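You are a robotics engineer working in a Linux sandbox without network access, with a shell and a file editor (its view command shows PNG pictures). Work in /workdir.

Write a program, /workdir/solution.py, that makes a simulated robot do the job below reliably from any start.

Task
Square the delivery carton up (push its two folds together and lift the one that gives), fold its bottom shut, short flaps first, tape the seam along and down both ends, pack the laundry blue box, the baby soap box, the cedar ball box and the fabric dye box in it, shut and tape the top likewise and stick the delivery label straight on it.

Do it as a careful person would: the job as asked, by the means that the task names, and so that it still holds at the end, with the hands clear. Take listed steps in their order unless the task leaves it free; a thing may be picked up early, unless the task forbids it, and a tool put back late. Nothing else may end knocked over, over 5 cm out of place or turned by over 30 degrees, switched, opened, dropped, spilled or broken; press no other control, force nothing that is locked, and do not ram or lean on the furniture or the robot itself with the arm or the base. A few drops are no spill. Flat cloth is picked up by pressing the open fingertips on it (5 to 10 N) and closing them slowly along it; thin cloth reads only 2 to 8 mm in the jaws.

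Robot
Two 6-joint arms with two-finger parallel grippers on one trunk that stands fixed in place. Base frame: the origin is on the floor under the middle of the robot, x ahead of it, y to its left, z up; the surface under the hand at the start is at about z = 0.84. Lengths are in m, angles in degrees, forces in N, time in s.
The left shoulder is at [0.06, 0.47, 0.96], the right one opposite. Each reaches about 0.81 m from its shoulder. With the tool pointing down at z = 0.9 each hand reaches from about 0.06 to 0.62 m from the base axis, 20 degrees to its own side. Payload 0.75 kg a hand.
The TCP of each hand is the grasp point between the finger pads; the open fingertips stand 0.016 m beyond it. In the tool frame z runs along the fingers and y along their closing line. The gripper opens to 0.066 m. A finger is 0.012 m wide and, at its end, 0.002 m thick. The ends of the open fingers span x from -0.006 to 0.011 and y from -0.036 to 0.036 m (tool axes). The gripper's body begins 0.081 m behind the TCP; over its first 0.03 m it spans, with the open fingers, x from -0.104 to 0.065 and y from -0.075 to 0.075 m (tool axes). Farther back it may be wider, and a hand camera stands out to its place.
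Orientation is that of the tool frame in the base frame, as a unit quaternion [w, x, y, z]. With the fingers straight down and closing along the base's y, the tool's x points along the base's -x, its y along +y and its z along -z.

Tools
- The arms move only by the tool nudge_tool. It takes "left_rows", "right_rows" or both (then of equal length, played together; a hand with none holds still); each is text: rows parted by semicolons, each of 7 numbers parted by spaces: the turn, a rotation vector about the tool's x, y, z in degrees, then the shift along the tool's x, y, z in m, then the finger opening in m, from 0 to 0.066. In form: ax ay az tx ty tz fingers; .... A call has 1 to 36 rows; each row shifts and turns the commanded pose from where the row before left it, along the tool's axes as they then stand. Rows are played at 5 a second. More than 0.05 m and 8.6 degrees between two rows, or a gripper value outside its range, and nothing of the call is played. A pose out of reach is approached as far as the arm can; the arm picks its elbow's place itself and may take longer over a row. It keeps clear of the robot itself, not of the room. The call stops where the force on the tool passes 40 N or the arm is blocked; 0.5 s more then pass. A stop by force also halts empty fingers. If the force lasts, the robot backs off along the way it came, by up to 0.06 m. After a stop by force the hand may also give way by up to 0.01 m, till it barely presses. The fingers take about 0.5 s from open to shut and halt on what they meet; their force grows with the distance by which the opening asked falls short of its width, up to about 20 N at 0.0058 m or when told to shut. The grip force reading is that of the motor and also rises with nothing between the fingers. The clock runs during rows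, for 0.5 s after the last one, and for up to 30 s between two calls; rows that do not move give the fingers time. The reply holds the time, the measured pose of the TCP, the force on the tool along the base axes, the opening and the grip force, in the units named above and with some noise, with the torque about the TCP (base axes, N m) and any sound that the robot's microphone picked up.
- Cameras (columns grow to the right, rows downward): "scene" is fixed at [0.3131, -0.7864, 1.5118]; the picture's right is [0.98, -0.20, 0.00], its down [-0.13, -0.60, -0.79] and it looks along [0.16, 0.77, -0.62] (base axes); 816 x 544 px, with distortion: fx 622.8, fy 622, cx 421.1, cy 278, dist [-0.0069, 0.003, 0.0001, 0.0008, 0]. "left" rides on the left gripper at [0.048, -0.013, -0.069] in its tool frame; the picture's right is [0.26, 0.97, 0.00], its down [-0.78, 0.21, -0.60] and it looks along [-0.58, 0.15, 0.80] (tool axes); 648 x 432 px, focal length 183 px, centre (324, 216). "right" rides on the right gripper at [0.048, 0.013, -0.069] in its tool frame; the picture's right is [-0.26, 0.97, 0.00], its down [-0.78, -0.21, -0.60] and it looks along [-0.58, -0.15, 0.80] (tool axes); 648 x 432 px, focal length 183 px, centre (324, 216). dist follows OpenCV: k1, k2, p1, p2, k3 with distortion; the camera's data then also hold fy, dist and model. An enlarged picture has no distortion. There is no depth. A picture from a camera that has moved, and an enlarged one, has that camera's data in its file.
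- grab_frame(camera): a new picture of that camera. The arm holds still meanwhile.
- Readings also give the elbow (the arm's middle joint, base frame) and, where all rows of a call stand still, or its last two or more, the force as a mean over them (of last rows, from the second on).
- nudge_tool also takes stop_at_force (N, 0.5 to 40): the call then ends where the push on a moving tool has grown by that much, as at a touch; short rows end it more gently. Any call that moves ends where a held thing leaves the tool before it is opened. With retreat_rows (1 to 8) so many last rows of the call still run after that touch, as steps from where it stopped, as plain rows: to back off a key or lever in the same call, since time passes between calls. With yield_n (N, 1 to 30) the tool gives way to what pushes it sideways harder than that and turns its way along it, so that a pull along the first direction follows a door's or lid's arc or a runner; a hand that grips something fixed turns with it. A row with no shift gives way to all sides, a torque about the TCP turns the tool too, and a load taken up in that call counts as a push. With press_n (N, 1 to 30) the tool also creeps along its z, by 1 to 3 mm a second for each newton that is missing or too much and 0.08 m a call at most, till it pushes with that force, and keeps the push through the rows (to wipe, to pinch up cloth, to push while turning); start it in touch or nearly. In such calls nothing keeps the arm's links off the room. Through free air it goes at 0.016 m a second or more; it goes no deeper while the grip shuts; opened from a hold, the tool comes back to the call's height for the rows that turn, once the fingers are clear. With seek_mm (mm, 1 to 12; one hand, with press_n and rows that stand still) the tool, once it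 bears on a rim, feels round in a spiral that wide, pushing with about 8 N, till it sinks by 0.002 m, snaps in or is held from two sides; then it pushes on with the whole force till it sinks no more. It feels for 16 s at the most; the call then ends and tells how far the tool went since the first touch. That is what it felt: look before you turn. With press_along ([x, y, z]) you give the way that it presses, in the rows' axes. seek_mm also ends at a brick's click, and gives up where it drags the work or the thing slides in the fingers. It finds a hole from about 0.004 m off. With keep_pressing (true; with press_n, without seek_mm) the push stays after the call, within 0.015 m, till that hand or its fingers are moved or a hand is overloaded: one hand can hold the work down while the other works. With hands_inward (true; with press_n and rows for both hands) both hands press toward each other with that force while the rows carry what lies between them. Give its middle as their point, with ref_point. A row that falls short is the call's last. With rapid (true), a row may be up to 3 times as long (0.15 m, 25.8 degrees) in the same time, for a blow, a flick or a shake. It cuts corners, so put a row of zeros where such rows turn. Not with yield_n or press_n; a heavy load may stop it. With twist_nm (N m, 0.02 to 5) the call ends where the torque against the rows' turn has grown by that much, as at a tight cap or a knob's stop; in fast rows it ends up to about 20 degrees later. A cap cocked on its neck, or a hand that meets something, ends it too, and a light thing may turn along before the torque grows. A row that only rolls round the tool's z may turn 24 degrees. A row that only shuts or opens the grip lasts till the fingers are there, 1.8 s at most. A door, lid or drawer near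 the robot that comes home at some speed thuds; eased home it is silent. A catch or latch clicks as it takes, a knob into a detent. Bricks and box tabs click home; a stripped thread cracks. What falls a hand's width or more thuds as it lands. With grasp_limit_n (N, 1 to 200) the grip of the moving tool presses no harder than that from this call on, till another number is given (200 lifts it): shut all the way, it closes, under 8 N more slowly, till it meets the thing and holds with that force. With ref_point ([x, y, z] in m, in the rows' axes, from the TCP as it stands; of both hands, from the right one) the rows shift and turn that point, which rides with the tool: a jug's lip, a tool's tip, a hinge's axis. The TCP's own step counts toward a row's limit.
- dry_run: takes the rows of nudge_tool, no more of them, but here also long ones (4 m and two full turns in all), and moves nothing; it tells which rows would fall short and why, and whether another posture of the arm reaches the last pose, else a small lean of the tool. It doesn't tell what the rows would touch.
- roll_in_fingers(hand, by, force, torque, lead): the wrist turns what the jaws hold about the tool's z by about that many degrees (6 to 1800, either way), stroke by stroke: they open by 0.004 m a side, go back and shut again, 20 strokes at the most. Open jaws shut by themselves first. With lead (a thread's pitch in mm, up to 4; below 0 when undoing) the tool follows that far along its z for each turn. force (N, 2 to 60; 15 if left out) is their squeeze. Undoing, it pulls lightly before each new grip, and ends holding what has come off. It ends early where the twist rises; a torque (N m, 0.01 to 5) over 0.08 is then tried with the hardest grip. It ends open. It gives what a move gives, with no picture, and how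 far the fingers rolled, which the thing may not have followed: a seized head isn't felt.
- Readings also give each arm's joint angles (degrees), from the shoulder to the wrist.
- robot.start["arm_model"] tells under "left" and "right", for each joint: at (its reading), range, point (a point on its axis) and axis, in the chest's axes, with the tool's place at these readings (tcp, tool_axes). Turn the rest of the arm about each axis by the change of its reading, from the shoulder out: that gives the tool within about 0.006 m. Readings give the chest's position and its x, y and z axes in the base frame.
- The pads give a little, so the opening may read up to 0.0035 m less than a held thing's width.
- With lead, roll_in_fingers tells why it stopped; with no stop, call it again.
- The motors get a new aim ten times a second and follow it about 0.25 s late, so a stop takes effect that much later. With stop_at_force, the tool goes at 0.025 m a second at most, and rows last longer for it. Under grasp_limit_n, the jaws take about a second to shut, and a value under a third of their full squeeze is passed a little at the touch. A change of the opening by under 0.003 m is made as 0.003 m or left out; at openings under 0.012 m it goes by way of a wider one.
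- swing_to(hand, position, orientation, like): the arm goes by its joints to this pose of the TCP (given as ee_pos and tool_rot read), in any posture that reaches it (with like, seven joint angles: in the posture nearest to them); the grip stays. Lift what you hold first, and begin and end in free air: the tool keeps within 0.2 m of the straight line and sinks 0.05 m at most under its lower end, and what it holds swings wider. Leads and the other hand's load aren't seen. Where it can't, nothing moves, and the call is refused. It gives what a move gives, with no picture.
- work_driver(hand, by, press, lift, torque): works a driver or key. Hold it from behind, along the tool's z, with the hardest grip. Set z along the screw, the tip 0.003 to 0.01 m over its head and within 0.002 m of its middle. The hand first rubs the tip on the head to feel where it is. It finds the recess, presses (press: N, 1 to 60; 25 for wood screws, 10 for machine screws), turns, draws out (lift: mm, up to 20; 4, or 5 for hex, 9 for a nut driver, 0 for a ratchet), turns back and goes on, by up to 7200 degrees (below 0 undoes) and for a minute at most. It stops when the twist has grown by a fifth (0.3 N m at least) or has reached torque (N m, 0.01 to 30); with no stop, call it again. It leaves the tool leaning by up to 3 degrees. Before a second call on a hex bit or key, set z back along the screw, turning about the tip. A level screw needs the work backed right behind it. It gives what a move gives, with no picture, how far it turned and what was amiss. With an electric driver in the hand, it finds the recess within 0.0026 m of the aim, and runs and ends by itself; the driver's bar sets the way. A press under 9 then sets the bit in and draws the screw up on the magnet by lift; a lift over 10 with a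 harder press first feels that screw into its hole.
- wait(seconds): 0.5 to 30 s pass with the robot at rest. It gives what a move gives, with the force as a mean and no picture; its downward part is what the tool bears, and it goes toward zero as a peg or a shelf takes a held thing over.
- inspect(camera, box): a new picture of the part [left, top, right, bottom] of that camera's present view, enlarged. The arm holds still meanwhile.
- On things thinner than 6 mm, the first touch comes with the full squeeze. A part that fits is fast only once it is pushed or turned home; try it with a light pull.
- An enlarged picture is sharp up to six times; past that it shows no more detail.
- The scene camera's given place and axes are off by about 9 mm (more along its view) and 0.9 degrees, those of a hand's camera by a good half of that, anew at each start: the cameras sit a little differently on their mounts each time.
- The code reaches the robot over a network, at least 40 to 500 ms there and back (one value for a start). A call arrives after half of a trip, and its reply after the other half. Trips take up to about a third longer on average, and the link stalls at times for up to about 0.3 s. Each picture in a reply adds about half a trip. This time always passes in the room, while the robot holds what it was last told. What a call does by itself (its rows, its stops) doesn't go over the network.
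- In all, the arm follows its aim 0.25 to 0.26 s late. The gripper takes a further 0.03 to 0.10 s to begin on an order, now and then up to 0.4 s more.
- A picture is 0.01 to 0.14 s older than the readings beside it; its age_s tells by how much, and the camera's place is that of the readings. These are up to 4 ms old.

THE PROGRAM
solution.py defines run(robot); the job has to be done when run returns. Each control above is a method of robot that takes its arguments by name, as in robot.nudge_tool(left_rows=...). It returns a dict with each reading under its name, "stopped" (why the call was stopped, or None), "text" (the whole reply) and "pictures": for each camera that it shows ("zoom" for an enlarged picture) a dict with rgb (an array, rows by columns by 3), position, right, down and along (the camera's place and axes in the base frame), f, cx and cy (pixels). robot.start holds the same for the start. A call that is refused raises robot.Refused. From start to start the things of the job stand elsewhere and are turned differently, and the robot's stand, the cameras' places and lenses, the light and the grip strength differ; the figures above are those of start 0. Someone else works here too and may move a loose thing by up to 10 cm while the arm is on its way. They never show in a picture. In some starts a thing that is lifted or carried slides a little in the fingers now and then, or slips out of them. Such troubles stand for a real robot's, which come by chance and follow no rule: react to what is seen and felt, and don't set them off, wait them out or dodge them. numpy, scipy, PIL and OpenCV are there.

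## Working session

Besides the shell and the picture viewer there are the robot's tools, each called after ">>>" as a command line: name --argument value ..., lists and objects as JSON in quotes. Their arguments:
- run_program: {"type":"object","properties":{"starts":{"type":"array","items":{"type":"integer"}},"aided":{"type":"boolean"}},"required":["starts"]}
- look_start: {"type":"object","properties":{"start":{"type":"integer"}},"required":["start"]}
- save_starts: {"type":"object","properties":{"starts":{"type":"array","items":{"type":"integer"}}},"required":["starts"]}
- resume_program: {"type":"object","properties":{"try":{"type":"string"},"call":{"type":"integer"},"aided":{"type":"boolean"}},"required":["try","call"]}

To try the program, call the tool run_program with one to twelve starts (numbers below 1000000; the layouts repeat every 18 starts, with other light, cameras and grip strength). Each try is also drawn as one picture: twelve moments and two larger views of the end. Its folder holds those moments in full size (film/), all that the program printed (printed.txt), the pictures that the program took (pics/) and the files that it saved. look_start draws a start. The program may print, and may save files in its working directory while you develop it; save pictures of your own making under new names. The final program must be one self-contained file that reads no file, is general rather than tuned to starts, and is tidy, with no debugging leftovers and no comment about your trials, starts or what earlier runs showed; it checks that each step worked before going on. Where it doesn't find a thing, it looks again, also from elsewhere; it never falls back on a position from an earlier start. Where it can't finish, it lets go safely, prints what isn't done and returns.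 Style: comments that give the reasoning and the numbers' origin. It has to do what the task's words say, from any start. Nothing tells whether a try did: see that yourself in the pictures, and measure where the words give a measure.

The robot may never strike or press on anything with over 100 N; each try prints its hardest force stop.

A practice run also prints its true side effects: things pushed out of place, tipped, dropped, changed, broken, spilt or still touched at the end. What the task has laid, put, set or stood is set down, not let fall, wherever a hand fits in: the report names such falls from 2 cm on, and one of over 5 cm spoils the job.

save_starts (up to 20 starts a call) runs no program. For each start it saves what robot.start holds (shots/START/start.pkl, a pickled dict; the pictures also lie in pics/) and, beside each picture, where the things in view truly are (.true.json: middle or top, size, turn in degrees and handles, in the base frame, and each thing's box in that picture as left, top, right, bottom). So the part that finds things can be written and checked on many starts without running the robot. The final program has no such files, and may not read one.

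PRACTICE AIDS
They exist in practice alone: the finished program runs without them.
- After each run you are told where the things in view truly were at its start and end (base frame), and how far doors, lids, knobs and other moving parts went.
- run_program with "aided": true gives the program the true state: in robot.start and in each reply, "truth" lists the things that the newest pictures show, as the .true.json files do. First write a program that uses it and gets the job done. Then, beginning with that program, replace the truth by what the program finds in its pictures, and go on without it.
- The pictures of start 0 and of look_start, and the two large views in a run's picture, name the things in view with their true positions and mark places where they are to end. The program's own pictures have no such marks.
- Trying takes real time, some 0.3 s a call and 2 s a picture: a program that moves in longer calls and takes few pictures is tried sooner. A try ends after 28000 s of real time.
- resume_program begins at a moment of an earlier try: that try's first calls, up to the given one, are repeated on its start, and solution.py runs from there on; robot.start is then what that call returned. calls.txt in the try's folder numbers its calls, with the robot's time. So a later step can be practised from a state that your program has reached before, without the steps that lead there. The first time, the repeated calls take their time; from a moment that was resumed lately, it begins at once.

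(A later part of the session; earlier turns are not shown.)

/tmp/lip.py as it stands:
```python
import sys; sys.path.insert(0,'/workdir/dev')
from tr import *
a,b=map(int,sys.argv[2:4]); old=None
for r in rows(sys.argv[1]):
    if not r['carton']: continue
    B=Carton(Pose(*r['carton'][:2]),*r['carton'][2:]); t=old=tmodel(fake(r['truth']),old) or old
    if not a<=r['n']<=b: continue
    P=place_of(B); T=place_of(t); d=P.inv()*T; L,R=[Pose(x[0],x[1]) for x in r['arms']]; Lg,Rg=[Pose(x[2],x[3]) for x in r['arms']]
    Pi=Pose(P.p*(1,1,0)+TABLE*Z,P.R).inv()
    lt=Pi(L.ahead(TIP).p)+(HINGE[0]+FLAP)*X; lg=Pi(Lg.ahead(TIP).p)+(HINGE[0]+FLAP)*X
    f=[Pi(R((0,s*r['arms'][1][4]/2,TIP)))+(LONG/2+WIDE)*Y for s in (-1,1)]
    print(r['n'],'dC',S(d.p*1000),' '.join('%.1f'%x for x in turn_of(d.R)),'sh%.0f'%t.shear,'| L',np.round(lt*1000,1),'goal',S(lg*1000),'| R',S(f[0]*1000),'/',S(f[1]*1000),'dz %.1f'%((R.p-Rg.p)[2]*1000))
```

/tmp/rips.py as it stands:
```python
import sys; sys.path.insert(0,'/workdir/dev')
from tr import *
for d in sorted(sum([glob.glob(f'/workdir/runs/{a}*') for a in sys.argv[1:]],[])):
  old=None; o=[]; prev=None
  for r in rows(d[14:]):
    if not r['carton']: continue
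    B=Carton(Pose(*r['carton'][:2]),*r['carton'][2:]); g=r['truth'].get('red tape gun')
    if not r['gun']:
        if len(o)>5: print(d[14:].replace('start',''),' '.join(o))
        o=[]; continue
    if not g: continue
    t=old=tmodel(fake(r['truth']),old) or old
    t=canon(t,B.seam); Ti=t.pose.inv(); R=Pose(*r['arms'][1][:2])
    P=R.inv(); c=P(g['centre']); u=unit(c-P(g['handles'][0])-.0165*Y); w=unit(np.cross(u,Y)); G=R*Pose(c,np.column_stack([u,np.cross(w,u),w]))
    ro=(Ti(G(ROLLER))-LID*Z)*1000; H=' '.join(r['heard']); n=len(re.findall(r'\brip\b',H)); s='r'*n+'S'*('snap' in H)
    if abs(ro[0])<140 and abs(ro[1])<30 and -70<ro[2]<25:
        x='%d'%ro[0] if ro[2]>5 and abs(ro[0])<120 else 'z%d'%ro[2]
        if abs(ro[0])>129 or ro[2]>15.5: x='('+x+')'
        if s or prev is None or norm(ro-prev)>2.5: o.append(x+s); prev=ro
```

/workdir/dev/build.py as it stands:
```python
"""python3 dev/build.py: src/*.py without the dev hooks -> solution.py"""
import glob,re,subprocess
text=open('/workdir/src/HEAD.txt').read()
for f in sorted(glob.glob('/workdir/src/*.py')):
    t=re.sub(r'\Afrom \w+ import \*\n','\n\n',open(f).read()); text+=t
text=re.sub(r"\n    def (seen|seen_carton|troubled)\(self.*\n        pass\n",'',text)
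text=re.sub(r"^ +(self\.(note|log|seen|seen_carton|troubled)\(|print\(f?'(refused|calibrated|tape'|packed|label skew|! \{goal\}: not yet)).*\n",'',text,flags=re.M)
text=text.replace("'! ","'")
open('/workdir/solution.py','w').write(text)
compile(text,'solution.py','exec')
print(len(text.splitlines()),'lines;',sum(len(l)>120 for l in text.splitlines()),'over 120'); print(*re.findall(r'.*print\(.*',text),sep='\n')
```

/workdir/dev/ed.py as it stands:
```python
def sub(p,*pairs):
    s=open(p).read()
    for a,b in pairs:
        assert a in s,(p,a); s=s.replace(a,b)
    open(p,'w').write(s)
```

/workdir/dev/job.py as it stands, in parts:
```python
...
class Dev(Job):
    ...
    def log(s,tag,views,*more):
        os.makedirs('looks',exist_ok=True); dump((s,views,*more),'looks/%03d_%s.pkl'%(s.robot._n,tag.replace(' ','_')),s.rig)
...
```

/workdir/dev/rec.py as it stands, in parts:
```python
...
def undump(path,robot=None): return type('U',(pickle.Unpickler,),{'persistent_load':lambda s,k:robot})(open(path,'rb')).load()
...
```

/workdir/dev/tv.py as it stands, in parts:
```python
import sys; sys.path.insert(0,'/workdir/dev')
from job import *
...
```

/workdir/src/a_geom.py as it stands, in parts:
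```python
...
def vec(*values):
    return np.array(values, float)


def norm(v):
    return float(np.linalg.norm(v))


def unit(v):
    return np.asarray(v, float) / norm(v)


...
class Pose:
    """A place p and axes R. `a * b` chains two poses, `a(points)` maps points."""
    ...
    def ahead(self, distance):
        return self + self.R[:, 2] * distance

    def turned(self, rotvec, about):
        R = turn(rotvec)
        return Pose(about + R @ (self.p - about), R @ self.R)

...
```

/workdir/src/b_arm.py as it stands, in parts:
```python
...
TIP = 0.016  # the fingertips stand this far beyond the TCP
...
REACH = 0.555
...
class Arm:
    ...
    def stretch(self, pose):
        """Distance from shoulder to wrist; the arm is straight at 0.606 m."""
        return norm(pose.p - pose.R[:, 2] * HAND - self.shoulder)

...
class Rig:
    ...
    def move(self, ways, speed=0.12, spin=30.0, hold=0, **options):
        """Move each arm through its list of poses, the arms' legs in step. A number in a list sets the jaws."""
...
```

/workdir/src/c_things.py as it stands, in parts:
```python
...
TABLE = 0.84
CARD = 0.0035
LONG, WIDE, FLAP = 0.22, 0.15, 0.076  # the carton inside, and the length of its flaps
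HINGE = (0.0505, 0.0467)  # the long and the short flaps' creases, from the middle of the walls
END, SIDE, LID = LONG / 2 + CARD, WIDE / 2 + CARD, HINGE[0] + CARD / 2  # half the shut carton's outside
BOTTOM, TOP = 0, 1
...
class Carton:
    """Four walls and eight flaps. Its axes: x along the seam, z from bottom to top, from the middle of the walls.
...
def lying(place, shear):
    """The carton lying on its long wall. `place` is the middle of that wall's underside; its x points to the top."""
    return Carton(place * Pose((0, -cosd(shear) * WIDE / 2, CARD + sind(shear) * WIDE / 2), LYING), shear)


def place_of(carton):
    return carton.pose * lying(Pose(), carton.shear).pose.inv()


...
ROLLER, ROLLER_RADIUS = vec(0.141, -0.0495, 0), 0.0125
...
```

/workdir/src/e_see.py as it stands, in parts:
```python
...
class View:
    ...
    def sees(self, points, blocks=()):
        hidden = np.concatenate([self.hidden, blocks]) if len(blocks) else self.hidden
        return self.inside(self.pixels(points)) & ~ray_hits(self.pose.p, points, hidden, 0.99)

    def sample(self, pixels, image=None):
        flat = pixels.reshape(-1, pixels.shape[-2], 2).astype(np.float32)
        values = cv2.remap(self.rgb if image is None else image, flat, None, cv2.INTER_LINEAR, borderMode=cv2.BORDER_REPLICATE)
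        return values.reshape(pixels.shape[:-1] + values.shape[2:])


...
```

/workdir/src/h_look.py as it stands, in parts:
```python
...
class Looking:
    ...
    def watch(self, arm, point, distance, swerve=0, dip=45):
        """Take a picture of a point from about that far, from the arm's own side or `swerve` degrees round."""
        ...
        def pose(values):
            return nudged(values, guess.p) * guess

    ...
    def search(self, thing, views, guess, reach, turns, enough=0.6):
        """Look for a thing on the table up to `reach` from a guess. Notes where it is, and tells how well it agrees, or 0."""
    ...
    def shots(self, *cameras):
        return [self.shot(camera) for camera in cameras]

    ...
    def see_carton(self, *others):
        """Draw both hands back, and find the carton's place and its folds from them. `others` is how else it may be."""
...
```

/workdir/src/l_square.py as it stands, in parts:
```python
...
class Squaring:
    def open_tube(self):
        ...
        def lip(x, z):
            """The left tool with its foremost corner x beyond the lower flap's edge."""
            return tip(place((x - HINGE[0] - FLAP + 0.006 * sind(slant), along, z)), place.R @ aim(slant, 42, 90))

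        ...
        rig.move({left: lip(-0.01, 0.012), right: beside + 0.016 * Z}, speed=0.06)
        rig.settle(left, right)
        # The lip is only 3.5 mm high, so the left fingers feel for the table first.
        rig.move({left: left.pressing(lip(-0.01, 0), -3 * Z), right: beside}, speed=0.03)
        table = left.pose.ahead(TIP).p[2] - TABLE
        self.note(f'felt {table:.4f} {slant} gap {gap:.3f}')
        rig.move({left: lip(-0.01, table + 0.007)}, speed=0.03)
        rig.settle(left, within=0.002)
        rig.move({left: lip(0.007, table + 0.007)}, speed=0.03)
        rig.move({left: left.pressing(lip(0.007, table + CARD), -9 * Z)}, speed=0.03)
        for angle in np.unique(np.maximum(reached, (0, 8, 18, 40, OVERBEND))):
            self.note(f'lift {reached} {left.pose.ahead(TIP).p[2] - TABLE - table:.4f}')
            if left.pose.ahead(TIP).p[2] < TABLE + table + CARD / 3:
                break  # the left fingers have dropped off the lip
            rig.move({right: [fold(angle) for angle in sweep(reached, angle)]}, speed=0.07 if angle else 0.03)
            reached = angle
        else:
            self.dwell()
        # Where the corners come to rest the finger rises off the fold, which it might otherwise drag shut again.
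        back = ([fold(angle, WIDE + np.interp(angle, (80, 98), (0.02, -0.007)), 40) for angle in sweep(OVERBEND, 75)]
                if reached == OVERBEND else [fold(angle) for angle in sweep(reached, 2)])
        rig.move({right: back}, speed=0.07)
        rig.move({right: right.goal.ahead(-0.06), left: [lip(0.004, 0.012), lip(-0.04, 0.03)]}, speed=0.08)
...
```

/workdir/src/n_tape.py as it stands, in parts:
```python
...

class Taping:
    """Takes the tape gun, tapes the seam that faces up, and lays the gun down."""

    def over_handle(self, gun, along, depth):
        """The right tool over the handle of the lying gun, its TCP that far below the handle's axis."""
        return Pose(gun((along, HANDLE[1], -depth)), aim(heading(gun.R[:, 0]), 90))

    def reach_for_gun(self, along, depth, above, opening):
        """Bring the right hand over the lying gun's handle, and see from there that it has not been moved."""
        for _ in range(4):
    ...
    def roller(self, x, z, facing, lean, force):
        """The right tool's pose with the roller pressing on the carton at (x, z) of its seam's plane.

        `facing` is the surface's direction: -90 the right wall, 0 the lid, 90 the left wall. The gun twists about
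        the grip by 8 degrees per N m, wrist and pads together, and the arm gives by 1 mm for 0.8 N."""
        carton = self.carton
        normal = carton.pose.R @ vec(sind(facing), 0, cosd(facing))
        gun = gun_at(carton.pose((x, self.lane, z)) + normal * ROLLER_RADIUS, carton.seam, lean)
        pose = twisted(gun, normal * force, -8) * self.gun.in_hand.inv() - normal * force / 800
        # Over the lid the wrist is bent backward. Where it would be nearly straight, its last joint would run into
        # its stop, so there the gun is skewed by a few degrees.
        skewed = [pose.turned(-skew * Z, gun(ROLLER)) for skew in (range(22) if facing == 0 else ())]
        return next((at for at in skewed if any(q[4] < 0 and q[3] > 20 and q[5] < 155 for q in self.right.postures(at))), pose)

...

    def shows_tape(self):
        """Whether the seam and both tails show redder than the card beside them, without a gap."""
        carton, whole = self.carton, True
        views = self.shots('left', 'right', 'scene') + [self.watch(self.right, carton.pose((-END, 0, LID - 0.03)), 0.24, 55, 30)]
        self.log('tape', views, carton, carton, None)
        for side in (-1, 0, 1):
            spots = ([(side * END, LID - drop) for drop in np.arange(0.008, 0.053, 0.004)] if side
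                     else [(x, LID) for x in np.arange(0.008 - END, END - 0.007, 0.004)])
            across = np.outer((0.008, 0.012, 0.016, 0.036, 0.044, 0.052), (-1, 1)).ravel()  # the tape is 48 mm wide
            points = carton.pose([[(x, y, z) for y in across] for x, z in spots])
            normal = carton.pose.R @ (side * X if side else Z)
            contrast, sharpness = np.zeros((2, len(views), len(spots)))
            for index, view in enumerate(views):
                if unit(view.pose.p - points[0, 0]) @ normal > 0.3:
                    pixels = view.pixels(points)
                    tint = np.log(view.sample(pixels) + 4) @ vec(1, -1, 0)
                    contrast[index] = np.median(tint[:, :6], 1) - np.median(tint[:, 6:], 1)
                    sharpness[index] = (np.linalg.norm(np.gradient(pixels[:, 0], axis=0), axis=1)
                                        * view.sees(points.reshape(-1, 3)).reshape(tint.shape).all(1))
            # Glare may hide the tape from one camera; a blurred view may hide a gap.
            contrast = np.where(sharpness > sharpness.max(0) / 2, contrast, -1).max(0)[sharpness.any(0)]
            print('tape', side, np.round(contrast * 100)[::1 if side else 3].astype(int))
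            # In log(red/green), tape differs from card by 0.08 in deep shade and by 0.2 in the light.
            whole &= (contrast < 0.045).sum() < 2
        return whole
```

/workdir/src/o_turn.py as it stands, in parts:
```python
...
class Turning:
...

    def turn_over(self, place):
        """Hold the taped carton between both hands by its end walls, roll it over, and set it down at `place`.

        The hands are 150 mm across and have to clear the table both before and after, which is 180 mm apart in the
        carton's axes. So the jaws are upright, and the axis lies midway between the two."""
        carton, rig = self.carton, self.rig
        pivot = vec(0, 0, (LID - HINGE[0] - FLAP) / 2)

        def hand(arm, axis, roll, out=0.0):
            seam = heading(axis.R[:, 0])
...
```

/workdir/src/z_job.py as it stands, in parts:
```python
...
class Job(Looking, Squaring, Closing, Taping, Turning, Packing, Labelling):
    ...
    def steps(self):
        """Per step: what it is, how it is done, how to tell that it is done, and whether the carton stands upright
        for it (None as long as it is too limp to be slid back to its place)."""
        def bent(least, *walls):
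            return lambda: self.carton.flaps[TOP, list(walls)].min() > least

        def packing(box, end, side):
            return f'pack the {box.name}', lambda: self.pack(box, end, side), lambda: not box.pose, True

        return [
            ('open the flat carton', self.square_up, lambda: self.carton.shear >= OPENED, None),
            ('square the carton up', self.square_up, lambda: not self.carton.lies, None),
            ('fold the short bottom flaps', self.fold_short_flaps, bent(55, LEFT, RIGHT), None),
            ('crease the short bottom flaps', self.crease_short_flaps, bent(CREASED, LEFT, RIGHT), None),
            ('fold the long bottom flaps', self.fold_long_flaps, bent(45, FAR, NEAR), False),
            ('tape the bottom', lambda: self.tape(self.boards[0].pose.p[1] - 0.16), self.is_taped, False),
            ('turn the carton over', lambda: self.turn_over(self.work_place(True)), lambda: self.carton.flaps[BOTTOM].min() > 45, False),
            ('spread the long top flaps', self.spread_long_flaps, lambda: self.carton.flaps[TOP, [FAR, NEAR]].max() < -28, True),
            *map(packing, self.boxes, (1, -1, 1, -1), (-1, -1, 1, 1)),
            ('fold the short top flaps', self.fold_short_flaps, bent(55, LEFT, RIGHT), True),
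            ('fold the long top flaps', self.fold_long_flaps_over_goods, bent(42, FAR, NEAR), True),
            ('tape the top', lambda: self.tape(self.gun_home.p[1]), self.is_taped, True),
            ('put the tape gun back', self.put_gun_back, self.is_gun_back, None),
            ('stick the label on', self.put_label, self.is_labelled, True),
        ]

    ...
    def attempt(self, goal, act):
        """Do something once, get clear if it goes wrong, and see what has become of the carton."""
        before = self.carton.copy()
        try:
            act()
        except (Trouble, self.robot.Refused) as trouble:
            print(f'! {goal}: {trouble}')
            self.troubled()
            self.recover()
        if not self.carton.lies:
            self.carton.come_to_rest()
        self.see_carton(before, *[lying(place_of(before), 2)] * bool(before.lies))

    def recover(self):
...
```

```bash
cd /workdir/dev; cat > /tmp/e4.py <<'EOF'
import sys; sys.path.insert(0,'/workdir/dev')
from ed import sub
t=open('/workdir/src/n_tape.py').read()
old=t[t.index("    def shows_tape(self):"):]
sub('/workdir/src/n_tape.py',(old,'''    def shows_tape(self):
        """Whether the tape shows along the seam and down both ends, without a gap."""
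        carton = self.carton
        views = self.shots('left', 'right', 'scene') + [self.watch(self.right, carton.pose((-END, 0, LID - 0.03)), 0.24, 55, 30)]
        self.log('tape', views, carton, carton, None)
        print('tape', *[np.round(np.percentile(tape_contrast(views, carton, side), (0, 50)) * 100) for side in (-1, 0, 1) if len(tape_contrast(views, carton, side))])
        return all((tape_contrast(views, carton, side) < 0.045).sum() < 2 for side in (-1, 0, 1))
'''),
('''class Taping:
''','''def tape_contrast(views, carton, side):
    """How much redder than the card beside it the seam shows, every 4 mm: on the lid (side 0) or down an end wall.

    In log(red/green), tape differs from card by 0.08 in deep shade and by 0.2 in the light."""
    spots = ([(side * END, LID - drop) for drop in np.arange(0.008, 0.053, 0.004)] if side
             else [(x, LID) for x in np.arange(0.008 - END, END - 0.007, 0.004)])
    across = np.outer((0.008, 0.012, 0.016, 0.036, 0.044, 0.052), (-1, 1)).ravel()  # the tape is 48 mm wide
    points = carton.pose([[(x, y, z) for y in across] for x, z in spots])
    normal = carton.pose.R @ (side * X if side else Z)
    contrast, sharpness = np.zeros((2, len(views), len(spots)))
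    for index, view in enumerate(views):
        if unit(view.pose.p - points[0, 0]) @ normal > 0.3:
            pixels = view.pixels(points)
            tint = np.log(view.sample(pixels) + 4) @ vec(1, -1, 0)
            contrast[index] = np.median(tint[:, :6], 1) - np.median(tint[:, 6:], 1)
            sharpness[index] = (np.linalg.norm(np.gradient(pixels[:, 0], axis=0), axis=1)
                                * view.sees(points.reshape(-1, 3)).reshape(tint.shape).all(1))
    # Glare may hide the tape from one camera; a blurred view may hide a gap.
    return np.where(sharpness > sharpness.max(0) / 2, contrast, -1).max(0)[sharpness.any(0)]


class Taping:
'''),
('''        # Over the lid the wrist is bent backward. Where it would be nearly straight, its last joint would run into
        # its stop, so there the gun is skewed by a few degrees.
        skewed = [pose.turned(-skew * Z, gun(ROLLER)) for skew in (range(22) if facing == 0 else ())]
''','''        if facing > 0:  # each degree of skew spares the arm 5 mm of its reach
            return pose.turned(np.clip((self.right.stretch(pose) - REACH + 0.025) / 0.005, 0, 5) * Z, gun(ROLLER))
        # Over the lid the wrist is bent backward. Where it would be nearly straight, its last joint would run into
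        # its stop, so there the gun is skewed the other way.
        skewed = [pose.turned(-skew * Z, gun(ROLLER)) for skew in (range(22) if facing == 0 else ())]
'''))
sub('/workdir/src/o_turn.py',('''    def turn_over(self, place):
''','''    def is_turned(self):
        """The carton has the same outline either way up. So what counts is that the taped seam is no longer on top."""
        if self.carton.flaps[BOTTOM].min() < 45:
            return False
        unturned = Carton(self.carton.pose + Z * (HINGE[0] + FLAP - LID), 90, [[0] * 4, [90] * 4])
        contrast = tape_contrast(self.shots('left', 'right', 'scene'), unturned, 0)
        if (contrast > 0.12).sum() > 0.7 * len(contrast):
            self.carton = unturned
        return self.carton is not unturned

    def turn_over(self, place):
'''))
sub('/workdir/src/z_job.py',("lambda: self.carton.flaps[BOTTOM].min() > 45, False)","self.is_turned, False)"),
("""        self.see_carton(before, *[lying(place_of(before), 2)] * bool(before.lies))
""","""        if before.lies:
            self.see_carton(before, lying(place_of(before), 2))
        else:
            self.see_carton(*[before] * (abs(before.pose.p[2] - self.carton.pose.p[2]) < 0.03))
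"""))
EOF
python3 /tmp/e4.py; cat > /tmp/tc.py <<'EOF'
import sys; sys.path.insert(0,'/workdir/dev')
from job import *
for d in sorted(glob.glob('/workdir/runs/118_start*')):
    L=open(d+'/log.txt').read(); a=int(re.search(r'== turn call (\d+)',L)[1]); b=int(re.search(r'== spread call (\d+)',L)[1])
    for f in sorted(glob.glob(d+'/looks/*_carton.pkl')):
        n=int(f.split('/')[-1][:3])
        if a-1<=n<=b:
            j,views,_,c,t=undump(f)
            u=Carton(Pose(vec(*c.pose.p[:2],TABLE+HINGE[0]+FLAP),c.pose.R),90,[[0]*4,[90]*4]); k=tape_contrast(views,u,0)
            print(d[-7:],n,'true z %.3f'%t.pose.p[2],len(k),'%.2f'%(k>.12).mean(),np.percentile(k,(10,50,90)).round(2))
EOF
python3 /tmp/tc.py
```

```text
start36 316 true z 0.966 54 1.00 [0.2 0.2 0.2]
start36 340 true z 0.892 54 0.00 [0.01 0.03 0.05]
start38 310 true z 0.966 54 1.00 [0.22 0.22 0.23]
start38 334 true z 0.892 50 0.00 [-0.    0.01  0.01]
start39 421 true z 0.966 54 1.00 [0.2  0.21 0.22]
start39 443 true z 0.892 47 0.00 [-0.    0.02  0.03]
start40 445 true z 0.966 54 1.00 [0.2  0.21 0.21]
start40 467 true z 0.892 54 0.00 [0.   0.03 0.05]
start40 484 true z 0.892 54 0.00 [0.01 0.03 0.05]
start40 494 true z 0.892 54 0.00 [-0.    0.03  0.04]
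start40 517 true z 0.966 54 1.00 [0.21 0.21 0.21]
start40 534 true z 0.966 54 1.00 [0.21 0.21 0.22]
start40 544 true z 0.966 54 1.00 [0.21 0.21 0.21]
start40 567 true z 0.893 54 0.00 [-0.    0.03  0.05]
start46 304 true z 0.966 54 1.00 [0.22 0.22 0.22]
start46 328 true z 0.892 53 0.00 [-0.03 -0.    0.01]
start47 308 true z 0.966 54 1.00 [0.2  0.21 0.21]
start47 331 true z 0.892 51 0.00 [-0.    0.01  0.02]
start50 348 true z 0.966 54 1.00 [0.21 0.21 0.22]
start50 372 true z 0.892 53 0.00 [-0.01  0.    0.02]
start53 350 true z 0.966 54 1.00 [0.21 0.22 0.22]
start53 374 true z 0.892 48 0.00 [-0.01  0.    0.02]
```

```bash
cd /workdir/dev; awk '/== open/,/== square/' ../runs/118_start50/log.txt | cut -c1-120; python3 /tmp/lip.py 118_start50 66 82 ; python3 /tmp/lip.py 118_start50 94 106; python3 /tmp/lip.py 118_start40 66 78;  python3 /tmp/rips.py 118_start46 118_start53 | cut -c1-900
```

```text
== open call 57 t=67 made 56
[63] see carton 0.96 [491 -243 846] s 89 sh 2 [0 0 0 0] err [0.2 0. 0. ] -0.3 0.1 [0 0 0 0]
[88] see carton 0.98 [493 -240 846] s 90 sh 2 [0 0 0 0] err [0.2 0.7 -0.4] 0.2 -0.1 [0 0 0 0]
! open the flat carton: not yet
[94] see carton 0.94 [493 -241 846] s 90 sh 2 [0 0 0 0] err [-0.2 -0.3 -0.2] -0.3 0.1 [0 0 0 0]
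[117] see carton 0.95 [499 -167 918] s 90 sh 88 [0 0 0 0] err [-0.2 -0.1 -0.4] 0.2 -0.2 [0 0 0 -1]
== square call 117 t=157 made 116
66 dC 0 0 0 -0.1 0.0 0.0 sh2 | L [-13.6  10.   13.1] goal -14 10 12 | R -40 -6 18 / -40 59 30 dz -1.5
67 dC 0 0 0 -0.1 0.0 0.0 sh2 | L [-14.3  10.8  11.1] goal -14 10 12 | R -42 -6 17 / -42 59 30 dz -2.1
68 dC 0 0 0 -0.1 0.0 0.0 sh2 | L [-14.2  12.1   0.1] goal -15 12 -7 | R -40 -6 3 / -40 59 16 dz 0.0
69 dC 0 0 0 -0.1 0.0 0.0 sh2 | L [-12.5  10.4   5.5] goal -14 10 7 | R -40 -5 2 / -40 59 15 dz -0.5
70 dC 0 0 0 -0.1 0.0 0.0 sh2 | L [-12.1  10.6   9.8] goal -14 10 7 | R -40 -5 2 / -40 59 15 dz -0.6
71 dC 0 0 0 -0.1 0.0 0.0 sh2 | L [-14.5  10.7   8.7] goal -14 10 7 | R -40 -5 2 / -40 59 15 dz -0.7
72 dC 0 0 0 -0.1 0.0 0.0 sh2 | L [ 2.3  9.6 10.8] goal 3 10 7 | R -40 -5 2 / -40 59 15 dz -0.8
73 dC 0 0 0 -0.1 0.0 0.0 sh2 | L [4.9 9.1 9.9] goal 1 16 -17 | R -40 -5 2 / -41 59 15 dz -0.9
74 dC 1 1 1 0.0 -0.1 0.5 sh2 | L [5.  8.9 9.8] goal 1 16 -17 | R -39 3 2 / -38 67 14 dz -1.6
75 dC 1 2 0 -0.0 0.0 0.6 sh2 | L [5.7 9.5 9.9] goal 1 16 -17 | R -40 4 20 / -40 67 40 dz -3.4
76 dC 1 2 0 -0.1 0.0 0.6 sh2 | L [5.6 9.6 9.6] goal 1 16 -17 | R -40 14 46 / -40 74 74 dz -1.0
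77 dC 1 2 0 -0.1 0.0 0.6 sh2 | L [5.6 9.5 9.6] goal 1 16 -17 | R -40 40 95 / -40 99 125 dz -0.2
78 dC 1 2 0 -0.1 0.0 0.6 sh2 | L [5.5 9.5 9.6] goal 1 16 -17 | R -40 245 110 / -40 288 160 dz 0.5
79 dC 1 2 0 -0.1 0.0 0.6 sh2 | L [5.4 9.4 9.6] goal 1 16 -17 | R -38 247 110 / -39 289 161 dz 1.2
80 dC 1 2 0 -0.1 0.0 0.6 sh2 | L [5.3 9.4 9.6] goal 1 16 -17 | R -42 107 167 / -42 149 218 dz -0.1
81 dC 1 2 0 -0.1 0.0 0.6 sh2 | L [-44.4   9.7  31.9] goal -44 10 30 | R -39 61 207 / -40 103 257 dz 0.9
82 dC 1 2 0 -0.1 0.0 0.6 sh2 | L [-44.6  10.4  31.9] goal -44 10 30 | R -40 61 207 / -40 104 258 dz 1.4
94 dC 0 -1 0 0.0 -0.0 -0.2 sh2 | L [-15.   10.1  52.1] goal -14 10 50 | R -41 -8 51 / -40 57 64 dz -2.0
95 dC 0 -1 0 0.0 -0.0 -0.2 sh2 | L [-16.7   8.7  14.8] goal -14 10 12 | R -41 -8 20 / -40 56 32 dz 0.7
96 dC 0 -1 0 0.0 -0.0 -0.2 sh2 | L [-13.5   9.6  12.3] goal -14 10 12 | R -38 -7 19 / -39 58 32 dz 0.1
97 dC 0 -1 0 0.0 -0.0 -0.2 sh2 | L [-13.2   9.6  12.4] goal -14 10 12 | R -39 -8 19 / -39 57 32 dz 0.1
98 dC 0 -1 0 0.0 -0.0 -0.2 sh2 | L [-13.1   9.5  12.3] goal -14 10 12 | R -40 -6 19 / -40 59 32 dz 0.1
99 dC 0 -1 0 0.0 -0.0 -0.2 sh2 | L [-13.7  10.7   0.1] goal -15 12 -7 | R -40 -6 4 / -40 59 17 dz 1.0
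100 dC 0 -1 0 0.0 -0.0 -0.2 sh2 | L [-12.6   9.9   6.7] goal -14 10 7 | R -40 -6 3 / -40 59 16 dz 0.1
101 dC 5 -3 0 0.0 -0.1 -0.8 sh2 | L [1.5 8.8 8.8] goal 3 10 7 | R -40 -6 3 / -40 59 15 dz -0.2
102 dC 6 -4 0 0.0 -0.0 -1.0 sh2 | L [2.5 9.6 2.8] goal 1 16 -17 | R -41 -6 2 / -40 59 15 dz -0.5
103 dC 6 -1 0 0.1 -0.0 -0.3 sh2 | L [2.8 9.7 2.8] goal 1 16 -17 | R -38 2 3 / -38 66 15 dz -0.0
104 dC 5 0 0 0.1 -0.0 -0.2 sh10 | L [2.9 9.7 2.8] goal 1 16 -17 | R -38 3 23 / -38 66 43 dz -0.2
105 dC 6 0 1 0.0 -0.4 -0.2 sh19 | L [2.9 9.8 2.8] goal 1 16 -17 | R -39 9 47 / -39 69 74 dz -0.2
106 dC 6 0 1 -0.0 -0.4 -0.3 sh40 | L [3.  9.8 2.8] goal 1 16 -17 | R -39 35 95 / -39 94 125 dz -0.4
66 dC 0 0 0 0.1 -0.0 0.0 sh2 | L [-15.4  26.   10.4] goal -15 25 12 | R -39 -6 18 / -39 59 31 dz -0.7
67 dC 0 0 0 0.1 -0.0 0.0 sh2 | L [-15.   24.3  12. ] goal -15 25 12 | R -41 -8 19 / -41 56 32 dz -0.1
68 dC 0 0 0 0.1 -0.0 0.0 sh2 | L [-14.2  25.5   0.9] goal -16 27 -7 | R -40 -9 4 / -40 56 16 dz 0.7
69 dC 0 0 0 0.1 -0.0 0.0 sh2 | L [-13.9  25.3  10. ] goal -15 25 8 | R -40 -9 3 / -40 56 16 dz 0.3
70 dC 0 0 0 0.1 -0.0 0.0 sh2 | L [-14.1  25.2  10.2] goal -15 25 8 | R -40 -9 3 / -40 56 16 dz 0.0
71 dC 0 0 0 0.1 -0.0 0.0 sh2 | L [-14.5  26.2   8. ] goal -15 25 8 | R -40 -9 3 / -40 56 15 dz -0.3
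72 dC 4 0 0 0.1 -0.0 -1.3 sh2 | L [-0.4 25.   7.7] goal 2 25 8 | R -41 -9 2 / -40 56 15 dz -0.7
73 dC 6 0 0 0.1 -0.0 -1.9 sh2 | L [ 1.1 25.1  3.6] goal -1 30 -17 | R -41 -9 2 / -41 56 14 dz -1.2
74 dC 6 0 0 0.0 -0.0 -1.6 sh2 | L [ 1.4 25.1  3.6] goal -1 30 -17 | R -40 3 3 / -39 68 15 dz -0.5
75 dC 6 1 0 0.1 -0.0 -1.6 sh9 | L [ 1.5 25.1  3.6] goal -1 30 -17 | R -40 5 22 / -40 68 42 dz -1.3
76 dC 6 1 1 -0.1 -0.0 -1.6 sh18 | L [ 1.5 25.1  3.6] goal -1 30 -17 | R -40 11 44 / -40 71 71 dz -3.1
77 dC 6 1 0 -0.0 0.1 -1.6 sh39 | L [ 1.6 25.1  3.6] goal -1 30 -17 | R -39 36 92 / -39 95 122 dz -3.0
78 dC 6 1 0 0.0 0.0 -1.6 sh132 | L [ 1.7 25.2  3.6] goal -1 30 -17 | R -38 245 112 / -38 287 162 dz 2.4
118_46 z-41 z-47r z-52 z-44 z-40r z-16 z-15r z8 (-109) (-108) -101r -105 -101 -98 -90r -84 -77 -69r -60 -48r -42 -34r -31 -21r -14 -12 -3r 8 17r 27 41r 48 58r 68r 79 88r 98 z14 (z12) (z-20) z-15r z-11 z-19r z-25 z-42r (z-53) (z-49)
118_46 z-47r z-30r z-28 z-13r z-10 (z0) -111 (-114) -106r -110 -109 -98 -90r -77 -73r -63 -53r -38r -42 -41r -37 -30 -32 -34 -25 -24r -18 -15 0r 6 16r 26 36r 47 55r 68 75r 88r 96 (111) z13 (z-16) z-12r z-3 z-14 z-20r z-38 (z-48) (z-45) (z-34) (z-29) z-19r z-17 z-19 z-18r z-45r (z-51) (z-48)
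118_53 z-42r z-46 z-51 z-54 z-42 z-38r z-8 z-7r (z0) -105 (-103) (-105) -84r -87 -92 (-85) (-75) -79r -77r -60 -58r -55 -51 -45 -36r -27 -15r -18 -14 -17 -14 -16 -13 -8 7r 16r 24 34r 46 56r 64 71r 83 90r 98 z13 (z8) z-18 z-20 z-24r z-18 z-15 z-27r z-29 z-48r (z-61)
118_53 (z-58) (z-54) z-45r z-32r z-30 z-15r z-12 (z-4) -113 -111 (-109) -102r -106 -101 -86r -76r -69 -57r -51 -40 -30r -23 -20r -14 -12 -1r 7 21r 27 39r 48 59r 72r 79 88r 99 (113) z12 z-17 z-16r z-9 z-18r z-24 z-40r z-43 (z-54)
```

```bash
cd /workdir/dev; cat > /tmp/e5.py <<'EOF'
import sys; sys.path.insert(0,'/workdir/dev')
from ed import sub
sub('/workdir/src/l_square.py',
("rig.move({left: lip(0.007, table + 0.007)}, speed=0.03)","rig.move({left: lip(0.007, table + 0.006)}, speed=0.03)"),
("""            if left.pose.ahead(TIP).p[2] < TABLE + table + CARD / 3:
                break  # the left fingers have dropped off the lip
""","""            if not CARD / 3 < left.pose.ahead(TIP).p[2] - TABLE - table < 2.3 * CARD:
                break  # the left fingers have dropped off the lip, or stand on the upper flap
"""))
EOF
python3 /tmp/e5.py; python3 build.py
```

```text
2466 lines; 59 over 120
            print('Even after three strips, the tape does not show everywhere.')
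            print(f'{goal}: {trouble}')
                print(f'get clear: {trouble}')
        print(f'Stopped, because {trouble}. Not done: {", ".join(step[0] for step in steps)}.')
        print(f'Not all is cleared away, because {trouble}.')
```

>>> run_program --starts '[1012,1011,1001,1002]'

```text
start 1012: the program crashed; ended at 219 s after 116 calls; force stops 0; side effects: none; picture: runs/119_start1012/film.png
truly, at the start (base frame, m): delivery carton middle [0.545, -0.165, 0.842], turned -90.0 degrees; laundry blue box middle [0.535, 0.15, 0.869], turned -90.0 degrees; delivery carton inside top [0.5, -0.165, 0.918], turned -90.0 degrees; baby soap box middle [0.535, 0.04, 0.868], turned -90.0 degrees; cedar ball box middle [0.45, 0.15, 0.87], turned -90.0 degrees; fabric dye box middle [0.45, 0.04, 0.867], turned -90.0 degrees; delivery label middle [0.66, 0.095, 0.926], turned -90.0 degrees; delivery carton left bottom flap middle [0.46, -0.13, 0.848], turned to 0.0 degrees (shut 90.0, open 0.0); delivery carton front bottom flap middle [0.456, -0.165, 0.842], turned to 0.0 degrees (shut 90.0, open 0.0); delivery carton back bottom flap middle [0.456, -0.315, 0.851], turned to 0.0 degrees (shut 90.0, open 0.0); delivery carton left wall middle [0.545, -0.13, 0.848], turned to 2.0 degrees (shut 90.0, open 0.0); delivery carton back wall middle [0.545, -0.315, 0.851], turned to 178.0 degrees (shut 90.0, open 0.0)
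truly, at the end (base frame, m): delivery carton middle [0.502, -0.131, 0.966], turned 119.0 degrees; laundry blue box middle [0.535, 0.15, 0.869], turned -90.0 degrees; baby soap box middle [0.535, 0.04, 0.868], turned -90.0 degrees; cedar ball box middle [0.45, 0.15, 0.87], turned -90.0 degrees; fabric dye box middle [0.45, 0.04, 0.867], turned -90.0 degrees; delivery label middle [0.66, 0.095, 0.926], turned -90.0 degrees; delivery carton left bottom flap middle [0.471, -0.234, 1.029], turned to 66.2 degrees (shut 90.0, open 0.0); delivery carton right bottom flap middle [0.397, -0.1, 1.028], turned to 66.8 degrees (shut 90.0, open 0.0); delivery carton left wall middle [0.487, -0.265, 0.966], turned to 88.9 degrees (shut 90.0, open 0.0); delivery carton right wall middle [0.38, -0.068, 0.966], turned to 88.9 degrees (shut 90.0, open 0.0); delivery carton front bottom flap middle [0.502, -0.131, 1.055], turned to 0.1 degrees (shut 90.0, open 0.0); delivery carton back bottom flap middle [0.366, -0.202, 1.055], turned to 0.1 degrees (shut 90.0, open 0.0); delivery carton back wall middle [0.365, -0.202, 0.966], turned to 91.1 degrees (shut 90.0, open 0.0); delivery carton right top flap middle [0.38, -0.068, 0.882], turned to -0.0 degrees (shut 90.0, open 0.0); delivery carton front top flap middle [0.502, -0.131, 0.878], turned to -0.1 degrees (shut 90.0, open 0.0); delivery carton back top flap middle [0.365, -0.202, 0.878], turned to -0.5 degrees (shut 90.0, open 0.0)
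truly, parts that move: delivery carton left bottom flap turns from 90 (shut) to 0 (open) degrees: 0 at the start, 0 to 111.7 on the way, 66.2 at the end; delivery carton front bottom flap turns from 90 (shut) to 0 (open) degrees: 0 at the start, -0.1 to 0.1 on the way, 0.1 at the end; delivery carton back bottom flap turns from 90 (shut) to 0 (open) degrees: 0 at the start, 0 to 0.1 on the way, 0.1 at the end; delivery carton left wall turns from 90 (shut) to 0 (open) degrees: 2 at the start, 2 to 133.2 on the way, 88.9 at the end; delivery carton back wall turns from 90 (shut) to 0 (open) degrees: 178 at the start, 46.8 to 178 on the way, 91.1 at the end; delivery carton left top flap turns from 90 (shut) to 0 (open) degrees: 0 at the start, 0 to 0 on the way, 0 at the end; delivery carton back top flap turns from 90 (shut) to 0 (open) degrees: 0 at the start, -0.9 to 0 on the way, -0.5 at the end; delivery carton front top flap turns from 90 (shut) to 0 (open) degrees: 0 at the start, -0.1 to 0.5 on the way, -0.1 at the end
Traceback (most recent call last):
  File "solution.py", line 2459, in run
    job.achieve(*steps[0])
    ~~~~~~~~~~~^^^^^^^^^^^
  File "solution.py", line 2385, in achieve
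    self.attempt(goal, act)
    ~~~~~~~~~~~~^^^^^^^^^^^
  File "solution.py", line 2403, in attempt
    self.see_carton(*[before] * (abs(before.pose.p[2] - self.carton.pose.p[2]) < 0.03))
                     ~~~~~~~~~^~~~~~~~~~~~~~~~~~~~~~~~~~~~~~~~~~~~~~~~~~~~~~~~~~~~~~~~
TypeError: can't multiply sequence by non-int of type 'numpy.bool'

start 1011: the program crashed; ended at 201 s after 117 calls; force stops 0; side effects: none; picture: runs/119_start1011/film.png
truly, at the start (base frame, m): delivery carton middle [0.445, -0.015, 0.842], turned -90.0 degrees; laundry blue box middle [0.438, 0.288, 0.869], turned -90.0 degrees; delivery carton inside top [0.4, -0.015, 0.918], turned -90.0 degrees; baby soap box middle [0.439, 0.178, 0.868], turned -90.0 degrees; cedar ball box middle [0.353, 0.287, 0.87], turned -90.0 degrees; fabric dye box middle [0.354, 0.177, 0.867], turned -90.0 degrees; delivery label middle [0.564, 0.233, 0.926], turned -90.0 degrees; delivery carton front bottom flap middle [0.356, -0.015, 0.842], turned to 0.0 degrees (shut 90.0, open 0.0); delivery carton left bottom flap middle [0.36, 0.02, 0.848], turned to 0.0 degrees (shut 90.0, open 0.0); delivery carton back bottom flap middle [0.356, -0.165, 0.851], turned to 0.0 degrees (shut 90.0, open 0.0); goods board middle [0.484, 0.233, 0.845], turned -90.0 degrees; delivery carton right bottom flap middle [0.36, -0.2, 0.844], turned to -0.0 degrees (shut 90.0, open 0.0); delivery carton left wall middle [0.445, 0.02, 0.848], turned to 2.0 degrees (shut 90.0, open 0.0); delivery carton back wall middle [0.445, -0.165, 0.851], turned to 178.0 degrees (shut 90.0, open 0.0); label feeder middle [0.59, 0.233, 0.888], turned -90.0 degrees; delivery carton right wall middle [0.445, -0.2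, 0.844], turned to 2.0 degrees (shut 90.0, open 0.0)
truly, at the end (base frame, m): delivery carton middle [0.441, -0.109, 0.966], turned 121.0 degrees; laundry blue box middle [0.438, 0.288, 0.869], turned -90.0 degrees; delivery carton inside top [0.376, -0.149, 1.011], turned 121.0 degrees; baby soap box middle [0.439, 0.179, 0.868], turned -90.0 degrees; cedar ball box middle [0.353, 0.287, 0.87], turned -90.0 degrees; fabric dye box middle [0.354, 0.177, 0.867], turned -90.0 degrees; delivery label middle [0.564, 0.233, 0.926], turned -90.0 degrees; delivery carton left bottom flap middle [0.415, -0.213, 1.028], turned to 67.3 degrees (shut 90.0, open 0.0); delivery carton right bottom flap middle [0.335, -0.082, 1.028], turned to 66.6 degrees (shut 90.0, open 0.0); delivery carton left wall middle [0.432, -0.243, 0.966], turned to 88.8 degrees (shut 90.0, open 0.0); delivery carton right wall middle [0.317, -0.052, 0.966], turned to 88.8 degrees (shut 90.0, open 0.0); delivery carton back bottom flap middle [0.308, -0.186, 1.055], turned to 0.0 degrees (shut 90.0, open 0.0); delivery carton front bottom flap middle [0.441, -0.109, 1.055], turned to 0.3 degrees (shut 90.0, open 0.0); delivery carton back wall middle [0.308, -0.186, 0.966], turned to 91.2 degrees (shut 90.0, open 0.0); delivery carton left top flap middle [0.432, -0.242, 0.882], turned to 1.2 degrees (shut 90.0, open 0.0); delivery carton right top flap middle [0.317, -0.052, 0.882], turned to -0.0 degrees (shut 90.0, open 0.0)
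truly, parts that move: delivery carton front bottom flap turns from 90 (shut) to 0 (open) degrees: 0 at the start, -0.9 to 0.3 on the way, 0.3 at the end; delivery carton left bottom flap turns from 90 (shut) to 0 (open) degrees: 0 at the start, 0 to 113.3 on the way, 67.3 at the end; delivery carton back bottom flap turns from 90 (shut) to 0 (open) degrees: 0 at the start, 0 to 0 on the way, 0 at the end; delivery carton right bottom flap turns from 90 (shut) to 0 (open) degrees: -0 at the start, -0 to 112.5 on the way, 66.6 at the end; delivery carton left wall turns from 90 (shut) to 0 (open) degrees: 2 at the start, 2 to 133.5 on the way, 88.8 at the end; delivery carton back wall turns from 90 (shut) to 0 (open) degrees: 178 at the start, 46.5 to 178 on the way, 91.2 at the end; delivery carton right wall turns from 90 (shut) to 0 (open) degrees: 2 at the start, 2 to 133.5 on the way, 88.8 at the end; delivery carton left top flap turns from 90 (shut) to 0 (open) degrees: 0 at the start, 0 to 1.3 on the way, 1.2 at the end
Traceback (most recent call last):
  File "solution.py", line 2459, in run
    job.achieve(*steps[0])
    ~~~~~~~~~~~^^^^^^^^^^^
  File "solution.py", line 2385, in achieve
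    self.attempt(goal, act)
    ~~~~~~~~~~~~^^^^^^^^^^^
  File "solution.py", line 2403, in attempt
    self.see_carton(*[before] * (abs(before.pose.p[2] - self.carton.pose.p[2]) < 0.03))
                     ~~~~~~~~~^~~~~~~~~~~~~~~~~~~~~~~~~~~~~~~~~~~~~~~~~~~~~~~~~~~~~~~~
TypeError: can't multiply sequence by non-int of type 'numpy.bool'

start 1001: the program crashed; ended at 225 s after 118 calls; force stops 0; side effects: none; picture: runs/119_start1001/film.png
truly, at the start (base frame, m): laundry blue box middle [0.431, 0.24, 0.869], turned -92.0 degrees; delivery carton inside top [0.399, -0.066, 0.918], turned -90.0 degrees; baby soap box middle [0.428, 0.13, 0.868], turned -92.0 degrees; cedar ball box middle [0.346, 0.242, 0.87], turned -92.0 degrees; fabric dye box middle [0.343, 0.132, 0.867], turned -92.0 degrees; delivery label middle [0.554, 0.181, 0.926], turned -92.0 degrees; delivery carton left bottom flap middle [0.359, -0.031, 0.848], turned to 0.0 degrees (shut 90.0, open 0.0); delivery carton front bottom flap middle [0.355, -0.066, 0.842], turned to 0.0 degrees (shut 90.0, open 0.0); delivery carton back bottom flap middle [0.354, -0.216, 0.851], turned to 0.0 degrees (shut 90.0, open 0.0); goods board middle [0.474, 0.183, 0.845], turned -92.0 degrees; delivery carton left wall middle [0.444, -0.032, 0.848], turned to 2.0 degrees (shut 90.0, open 0.0); delivery carton right bottom flap middle [0.357, -0.251, 0.844], turned to -0.0 degrees (shut 90.0, open 0.0); delivery carton back wall middle [0.442, -0.217, 0.851], turned to 178.0 degrees (shut 90.0, open 0.0); label feeder middle [0.58, 0.18, 0.888], turned -92.0 degrees; delivery carton left top flap middle [0.529, -0.032, 0.848], turned to 0.0 degrees (shut 90.0, open 0.0);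 delivery carton right wall middle [0.442, -0.252, 0.844], turned to 2.0 degrees (shut 90.0, open 0.0)
truly, at the end (base frame, m): delivery carton middle [0.439, -0.116, 0.966], turned 123.0 degrees; laundry blue box middle [0.431, 0.24, 0.869], turned -92.0 degrees; delivery carton inside top [0.374, -0.157, 1.011], turned 123.0 degrees; baby soap box middle [0.428, 0.13, 0.868], turned -92.0 degrees; cedar ball box middle [0.346, 0.242, 0.87], turned -92.0 degrees; fabric dye box middle [0.343, 0.132, 0.867], turned -92.0 degrees; delivery label middle [0.554, 0.181, 0.926], turned -92.0 degrees; delivery carton left bottom flap middle [0.415, -0.219, 1.029], turned to 65.0 degrees (shut 90.0, open 0.0); delivery carton right bottom flap middle [0.33, -0.09, 1.028], turned to 66.5 degrees (shut 90.0, open 0.0); delivery carton left wall middle [0.432, -0.249, 0.966], turned to 87.4 degrees (shut 90.0, open 0.0); delivery carton right wall middle [0.312, -0.06, 0.966], turned to 87.4 degrees (shut 90.0, open 0.0); delivery carton front bottom flap middle [0.439, -0.116, 1.055], turned to -0.3 degrees (shut 90.0, open 0.0); delivery carton back bottom flap middle [0.306, -0.193, 1.055], turned to -0.5 degrees (shut 90.0, open 0.0); delivery carton back wall middle [0.306, -0.193, 0.966], turned to 92.6 degrees (shut 90.0, open 0.0); delivery carton left top flap middle [0.432, -0.248, 0.882], turned to 0.9 degrees (shut 90.0, open 0.0); delivery carton front top flap middle [0.438, -0.116, 0.878], turned to 0.6 degrees (shut 90.0, open 0.0)
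truly, parts that move: delivery carton left bottom flap turns from 90 (shut) to 0 (open) degrees: 0 at the start, 0 to 109.7 on the way, 65 at the end; delivery carton front bottom flap turns from 90 (shut) to 0 (open) degrees: 0 at the start, -0.3 to 0 on the way, -0.3 at the end; delivery carton back bottom flap turns from 90 (shut) to 0 (open) degrees: 0 at the start, -0.5 to 0 on the way, -0.5 at the end; delivery carton left wall turns from 90 (shut) to 0 (open) degrees: 2 at the start, 2 to 132.6 on the way, 87.4 at the end; delivery carton right bottom flap turns from 90 (shut) to 0 (open) degrees: -0 at the start, -0 to 112.2 on the way, 66.5 at the end; delivery carton back wall turns from 90 (shut) to 0 (open) degrees: 178 at the start, 47.4 to 178 on the way, 92.6 at the end; delivery carton left top flap turns from 90 (shut) to 0 (open) degrees: 0 at the start, 0 to 0.9 on the way, 0.9 at the end; delivery carton right wall turns from 90 (shut) to 0 (open) degrees: 2 at the start, 2 to 132.6 on the way, 87.4 at the end
Traceback (most recent call last):
  File "solution.py", line 2459, in run
    job.achieve(*steps[0])
    ~~~~~~~~~~~^^^^^^^^^^^
  File "solution.py", line 2385, in achieve
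    self.attempt(goal, act)
    ~~~~~~~~~~~~^^^^^^^^^^^
  File "solution.py", line 2403, in attempt
    self.see_carton(*[before] * (abs(before.pose.p[2] - self.carton.pose.p[2]) < 0.03))
                     ~~~~~~~~~^~~~~~~~~~~~~~~~~~~~~~~~~~~~~~~~~~~~~~~~~~~~~~~~~~~~~~~~
TypeError: can't multiply sequence by non-int of type 'numpy.bool'

start 1002: the program ran to its end; ended at 180 s after 143 calls; force stops 0; side effects: none; picture: runs/119_start1002/film.png
truly, at the start (base frame, m): laundry blue box middle [0.435, 0.2, 0.869], turned -90.0 degrees; delivery carton inside top [0.4, -0.115, 0.918], turned -90.0 degrees; baby soap box middle [0.435, 0.09, 0.868], turned -90.0 degrees; cedar ball box middle [0.35, 0.2, 0.87], turned -90.0 degrees; fabric dye box middle [0.35, 0.09, 0.867], turned -90.0 degrees; delivery label middle [0.56, 0.145, 0.926], turned -90.0 degrees; delivery carton left bottom flap middle [0.36, -0.08, 0.848], turned to 0.0 degrees (shut 90.0, open 0.0); delivery carton front bottom flap middle [0.356, -0.115, 0.842], turned to 0.0 degrees (shut 90.0, open 0.0); delivery carton back bottom flap middle [0.356, -0.265, 0.851], turned to 0.0 degrees (shut 90.0, open 0.0); delivery carton left wall middle [0.445, -0.08, 0.848], turned to 2.0 degrees (shut 90.0, open 0.0); delivery carton right bottom flap middle [0.36, -0.3, 0.844], turned to -0.0 degrees (shut 90.0, open 0.0); delivery carton back wall middle [0.445, -0.265, 0.851], turned to 178.0 degrees (shut 90.0, open 0.0); delivery carton right wall middle [0.445, -0.3, 0.844], turned to 2.0 degrees (shut 90.0, open 0.0); delivery carton left top flap middle [0.53, -0.08, 0.848], turned to 0.0 degrees (shut 90.0, open 0.0); delivery carton front top flap middle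 [0.534, -0.115, 0.842], turned to 0.0 degrees (shut 90.0, open 0.0); delivery carton back top flap middle [0.534, -0.265, 0.851], turned to 0.0 degrees (shut 90.0, open 0.0)
truly, at the end (base frame, m): delivery carton middle [0.445, -0.115, 0.842], turned -90.0 degrees; laundry blue box middle [0.435, 0.2, 0.869], turned -90.0 degrees; delivery carton inside top [0.4, -0.115, 0.918], turned -90.0 degrees; baby soap box middle [0.435, 0.09, 0.868], turned -90.0 degrees; cedar ball box middle [0.35, 0.2, 0.87], turned -90.0 degrees; fabric dye box middle [0.35, 0.09, 0.867], turned -90.0 degrees; delivery label middle [0.56, 0.145, 0.926], turned -90.0 degrees; red tape gun middle [0.468, -0.477, 0.88], turned -4.0 degrees; tape gun board middle [0.468, -0.479, 0.845], turned -94.0 degrees; delivery carton right wall middle [0.445, -0.3, 0.844], turned to 2.0 degrees (shut 90.0, open 0.0); delivery carton back bottom flap middle [0.356, -0.265, 0.851], turned to 0.0 degrees (shut 90.0, open 0.0); delivery carton back wall middle [0.445, -0.265, 0.851], turned to 178.0 degrees (shut 90.0, open 0.0); delivery carton right top flap middle [0.53, -0.3, 0.844], turned to -0.0 degrees (shut 90.0, open 0.0); delivery carton back top flap middle [0.534, -0.265, 0.851], turned to 0.0 degrees (shut 90.0, open 0.0)
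truly, parts that move: delivery carton left bottom flap turns from 90 (shut) to 0 (open) degrees: 0 at the start, 0 to 0 on the way, 0 at the end; delivery carton front bottom flap turns from 90 (shut) to 0 (open) degrees: 0 at the start, 0 to 0 on the way, 0 at the end; delivery carton back bottom flap turns from 90 (shut) to 0 (open) degrees: 0 at the start, 0 to 0 on the way, 0 at the end; delivery carton left wall turns from 90 (shut) to 0 (open) degrees: 2 at the start, 2 to 2 on the way, 2 at the end; delivery carton right bottom flap turns from 90 (shut) to 0 (open) degrees: -0 at the start, -0 to -0 on the way, -0 at the end; delivery carton back wall turns from 90 (shut) to 0 (open) degrees: 178 at the start, 178 to 178 on the way, 178 at the end; delivery carton right wall turns from 90 (shut) to 0 (open) degrees: 2 at the start, 2 to 2 on the way, 2 at the end; delivery carton left top flap turns from 90 (shut) to 0 (open) degrees: 0 at the start, 0 to 0 on the way, 0 at the end
Stopped, because the flat carton was not found. Not done: open the flat carton, square the carton up, fold the short bottom flaps, crease the short bottom flaps, fold the long bottom flaps, tape the bottom, turn the carton over, spread the long top flaps, pack the laundry blue box, pack the baby soap box, pack the cedar ball box, pack the fabric dye box, fold the short top flaps, fold the long top flaps, tape the top, put the tape gun back, stick the label on.
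```

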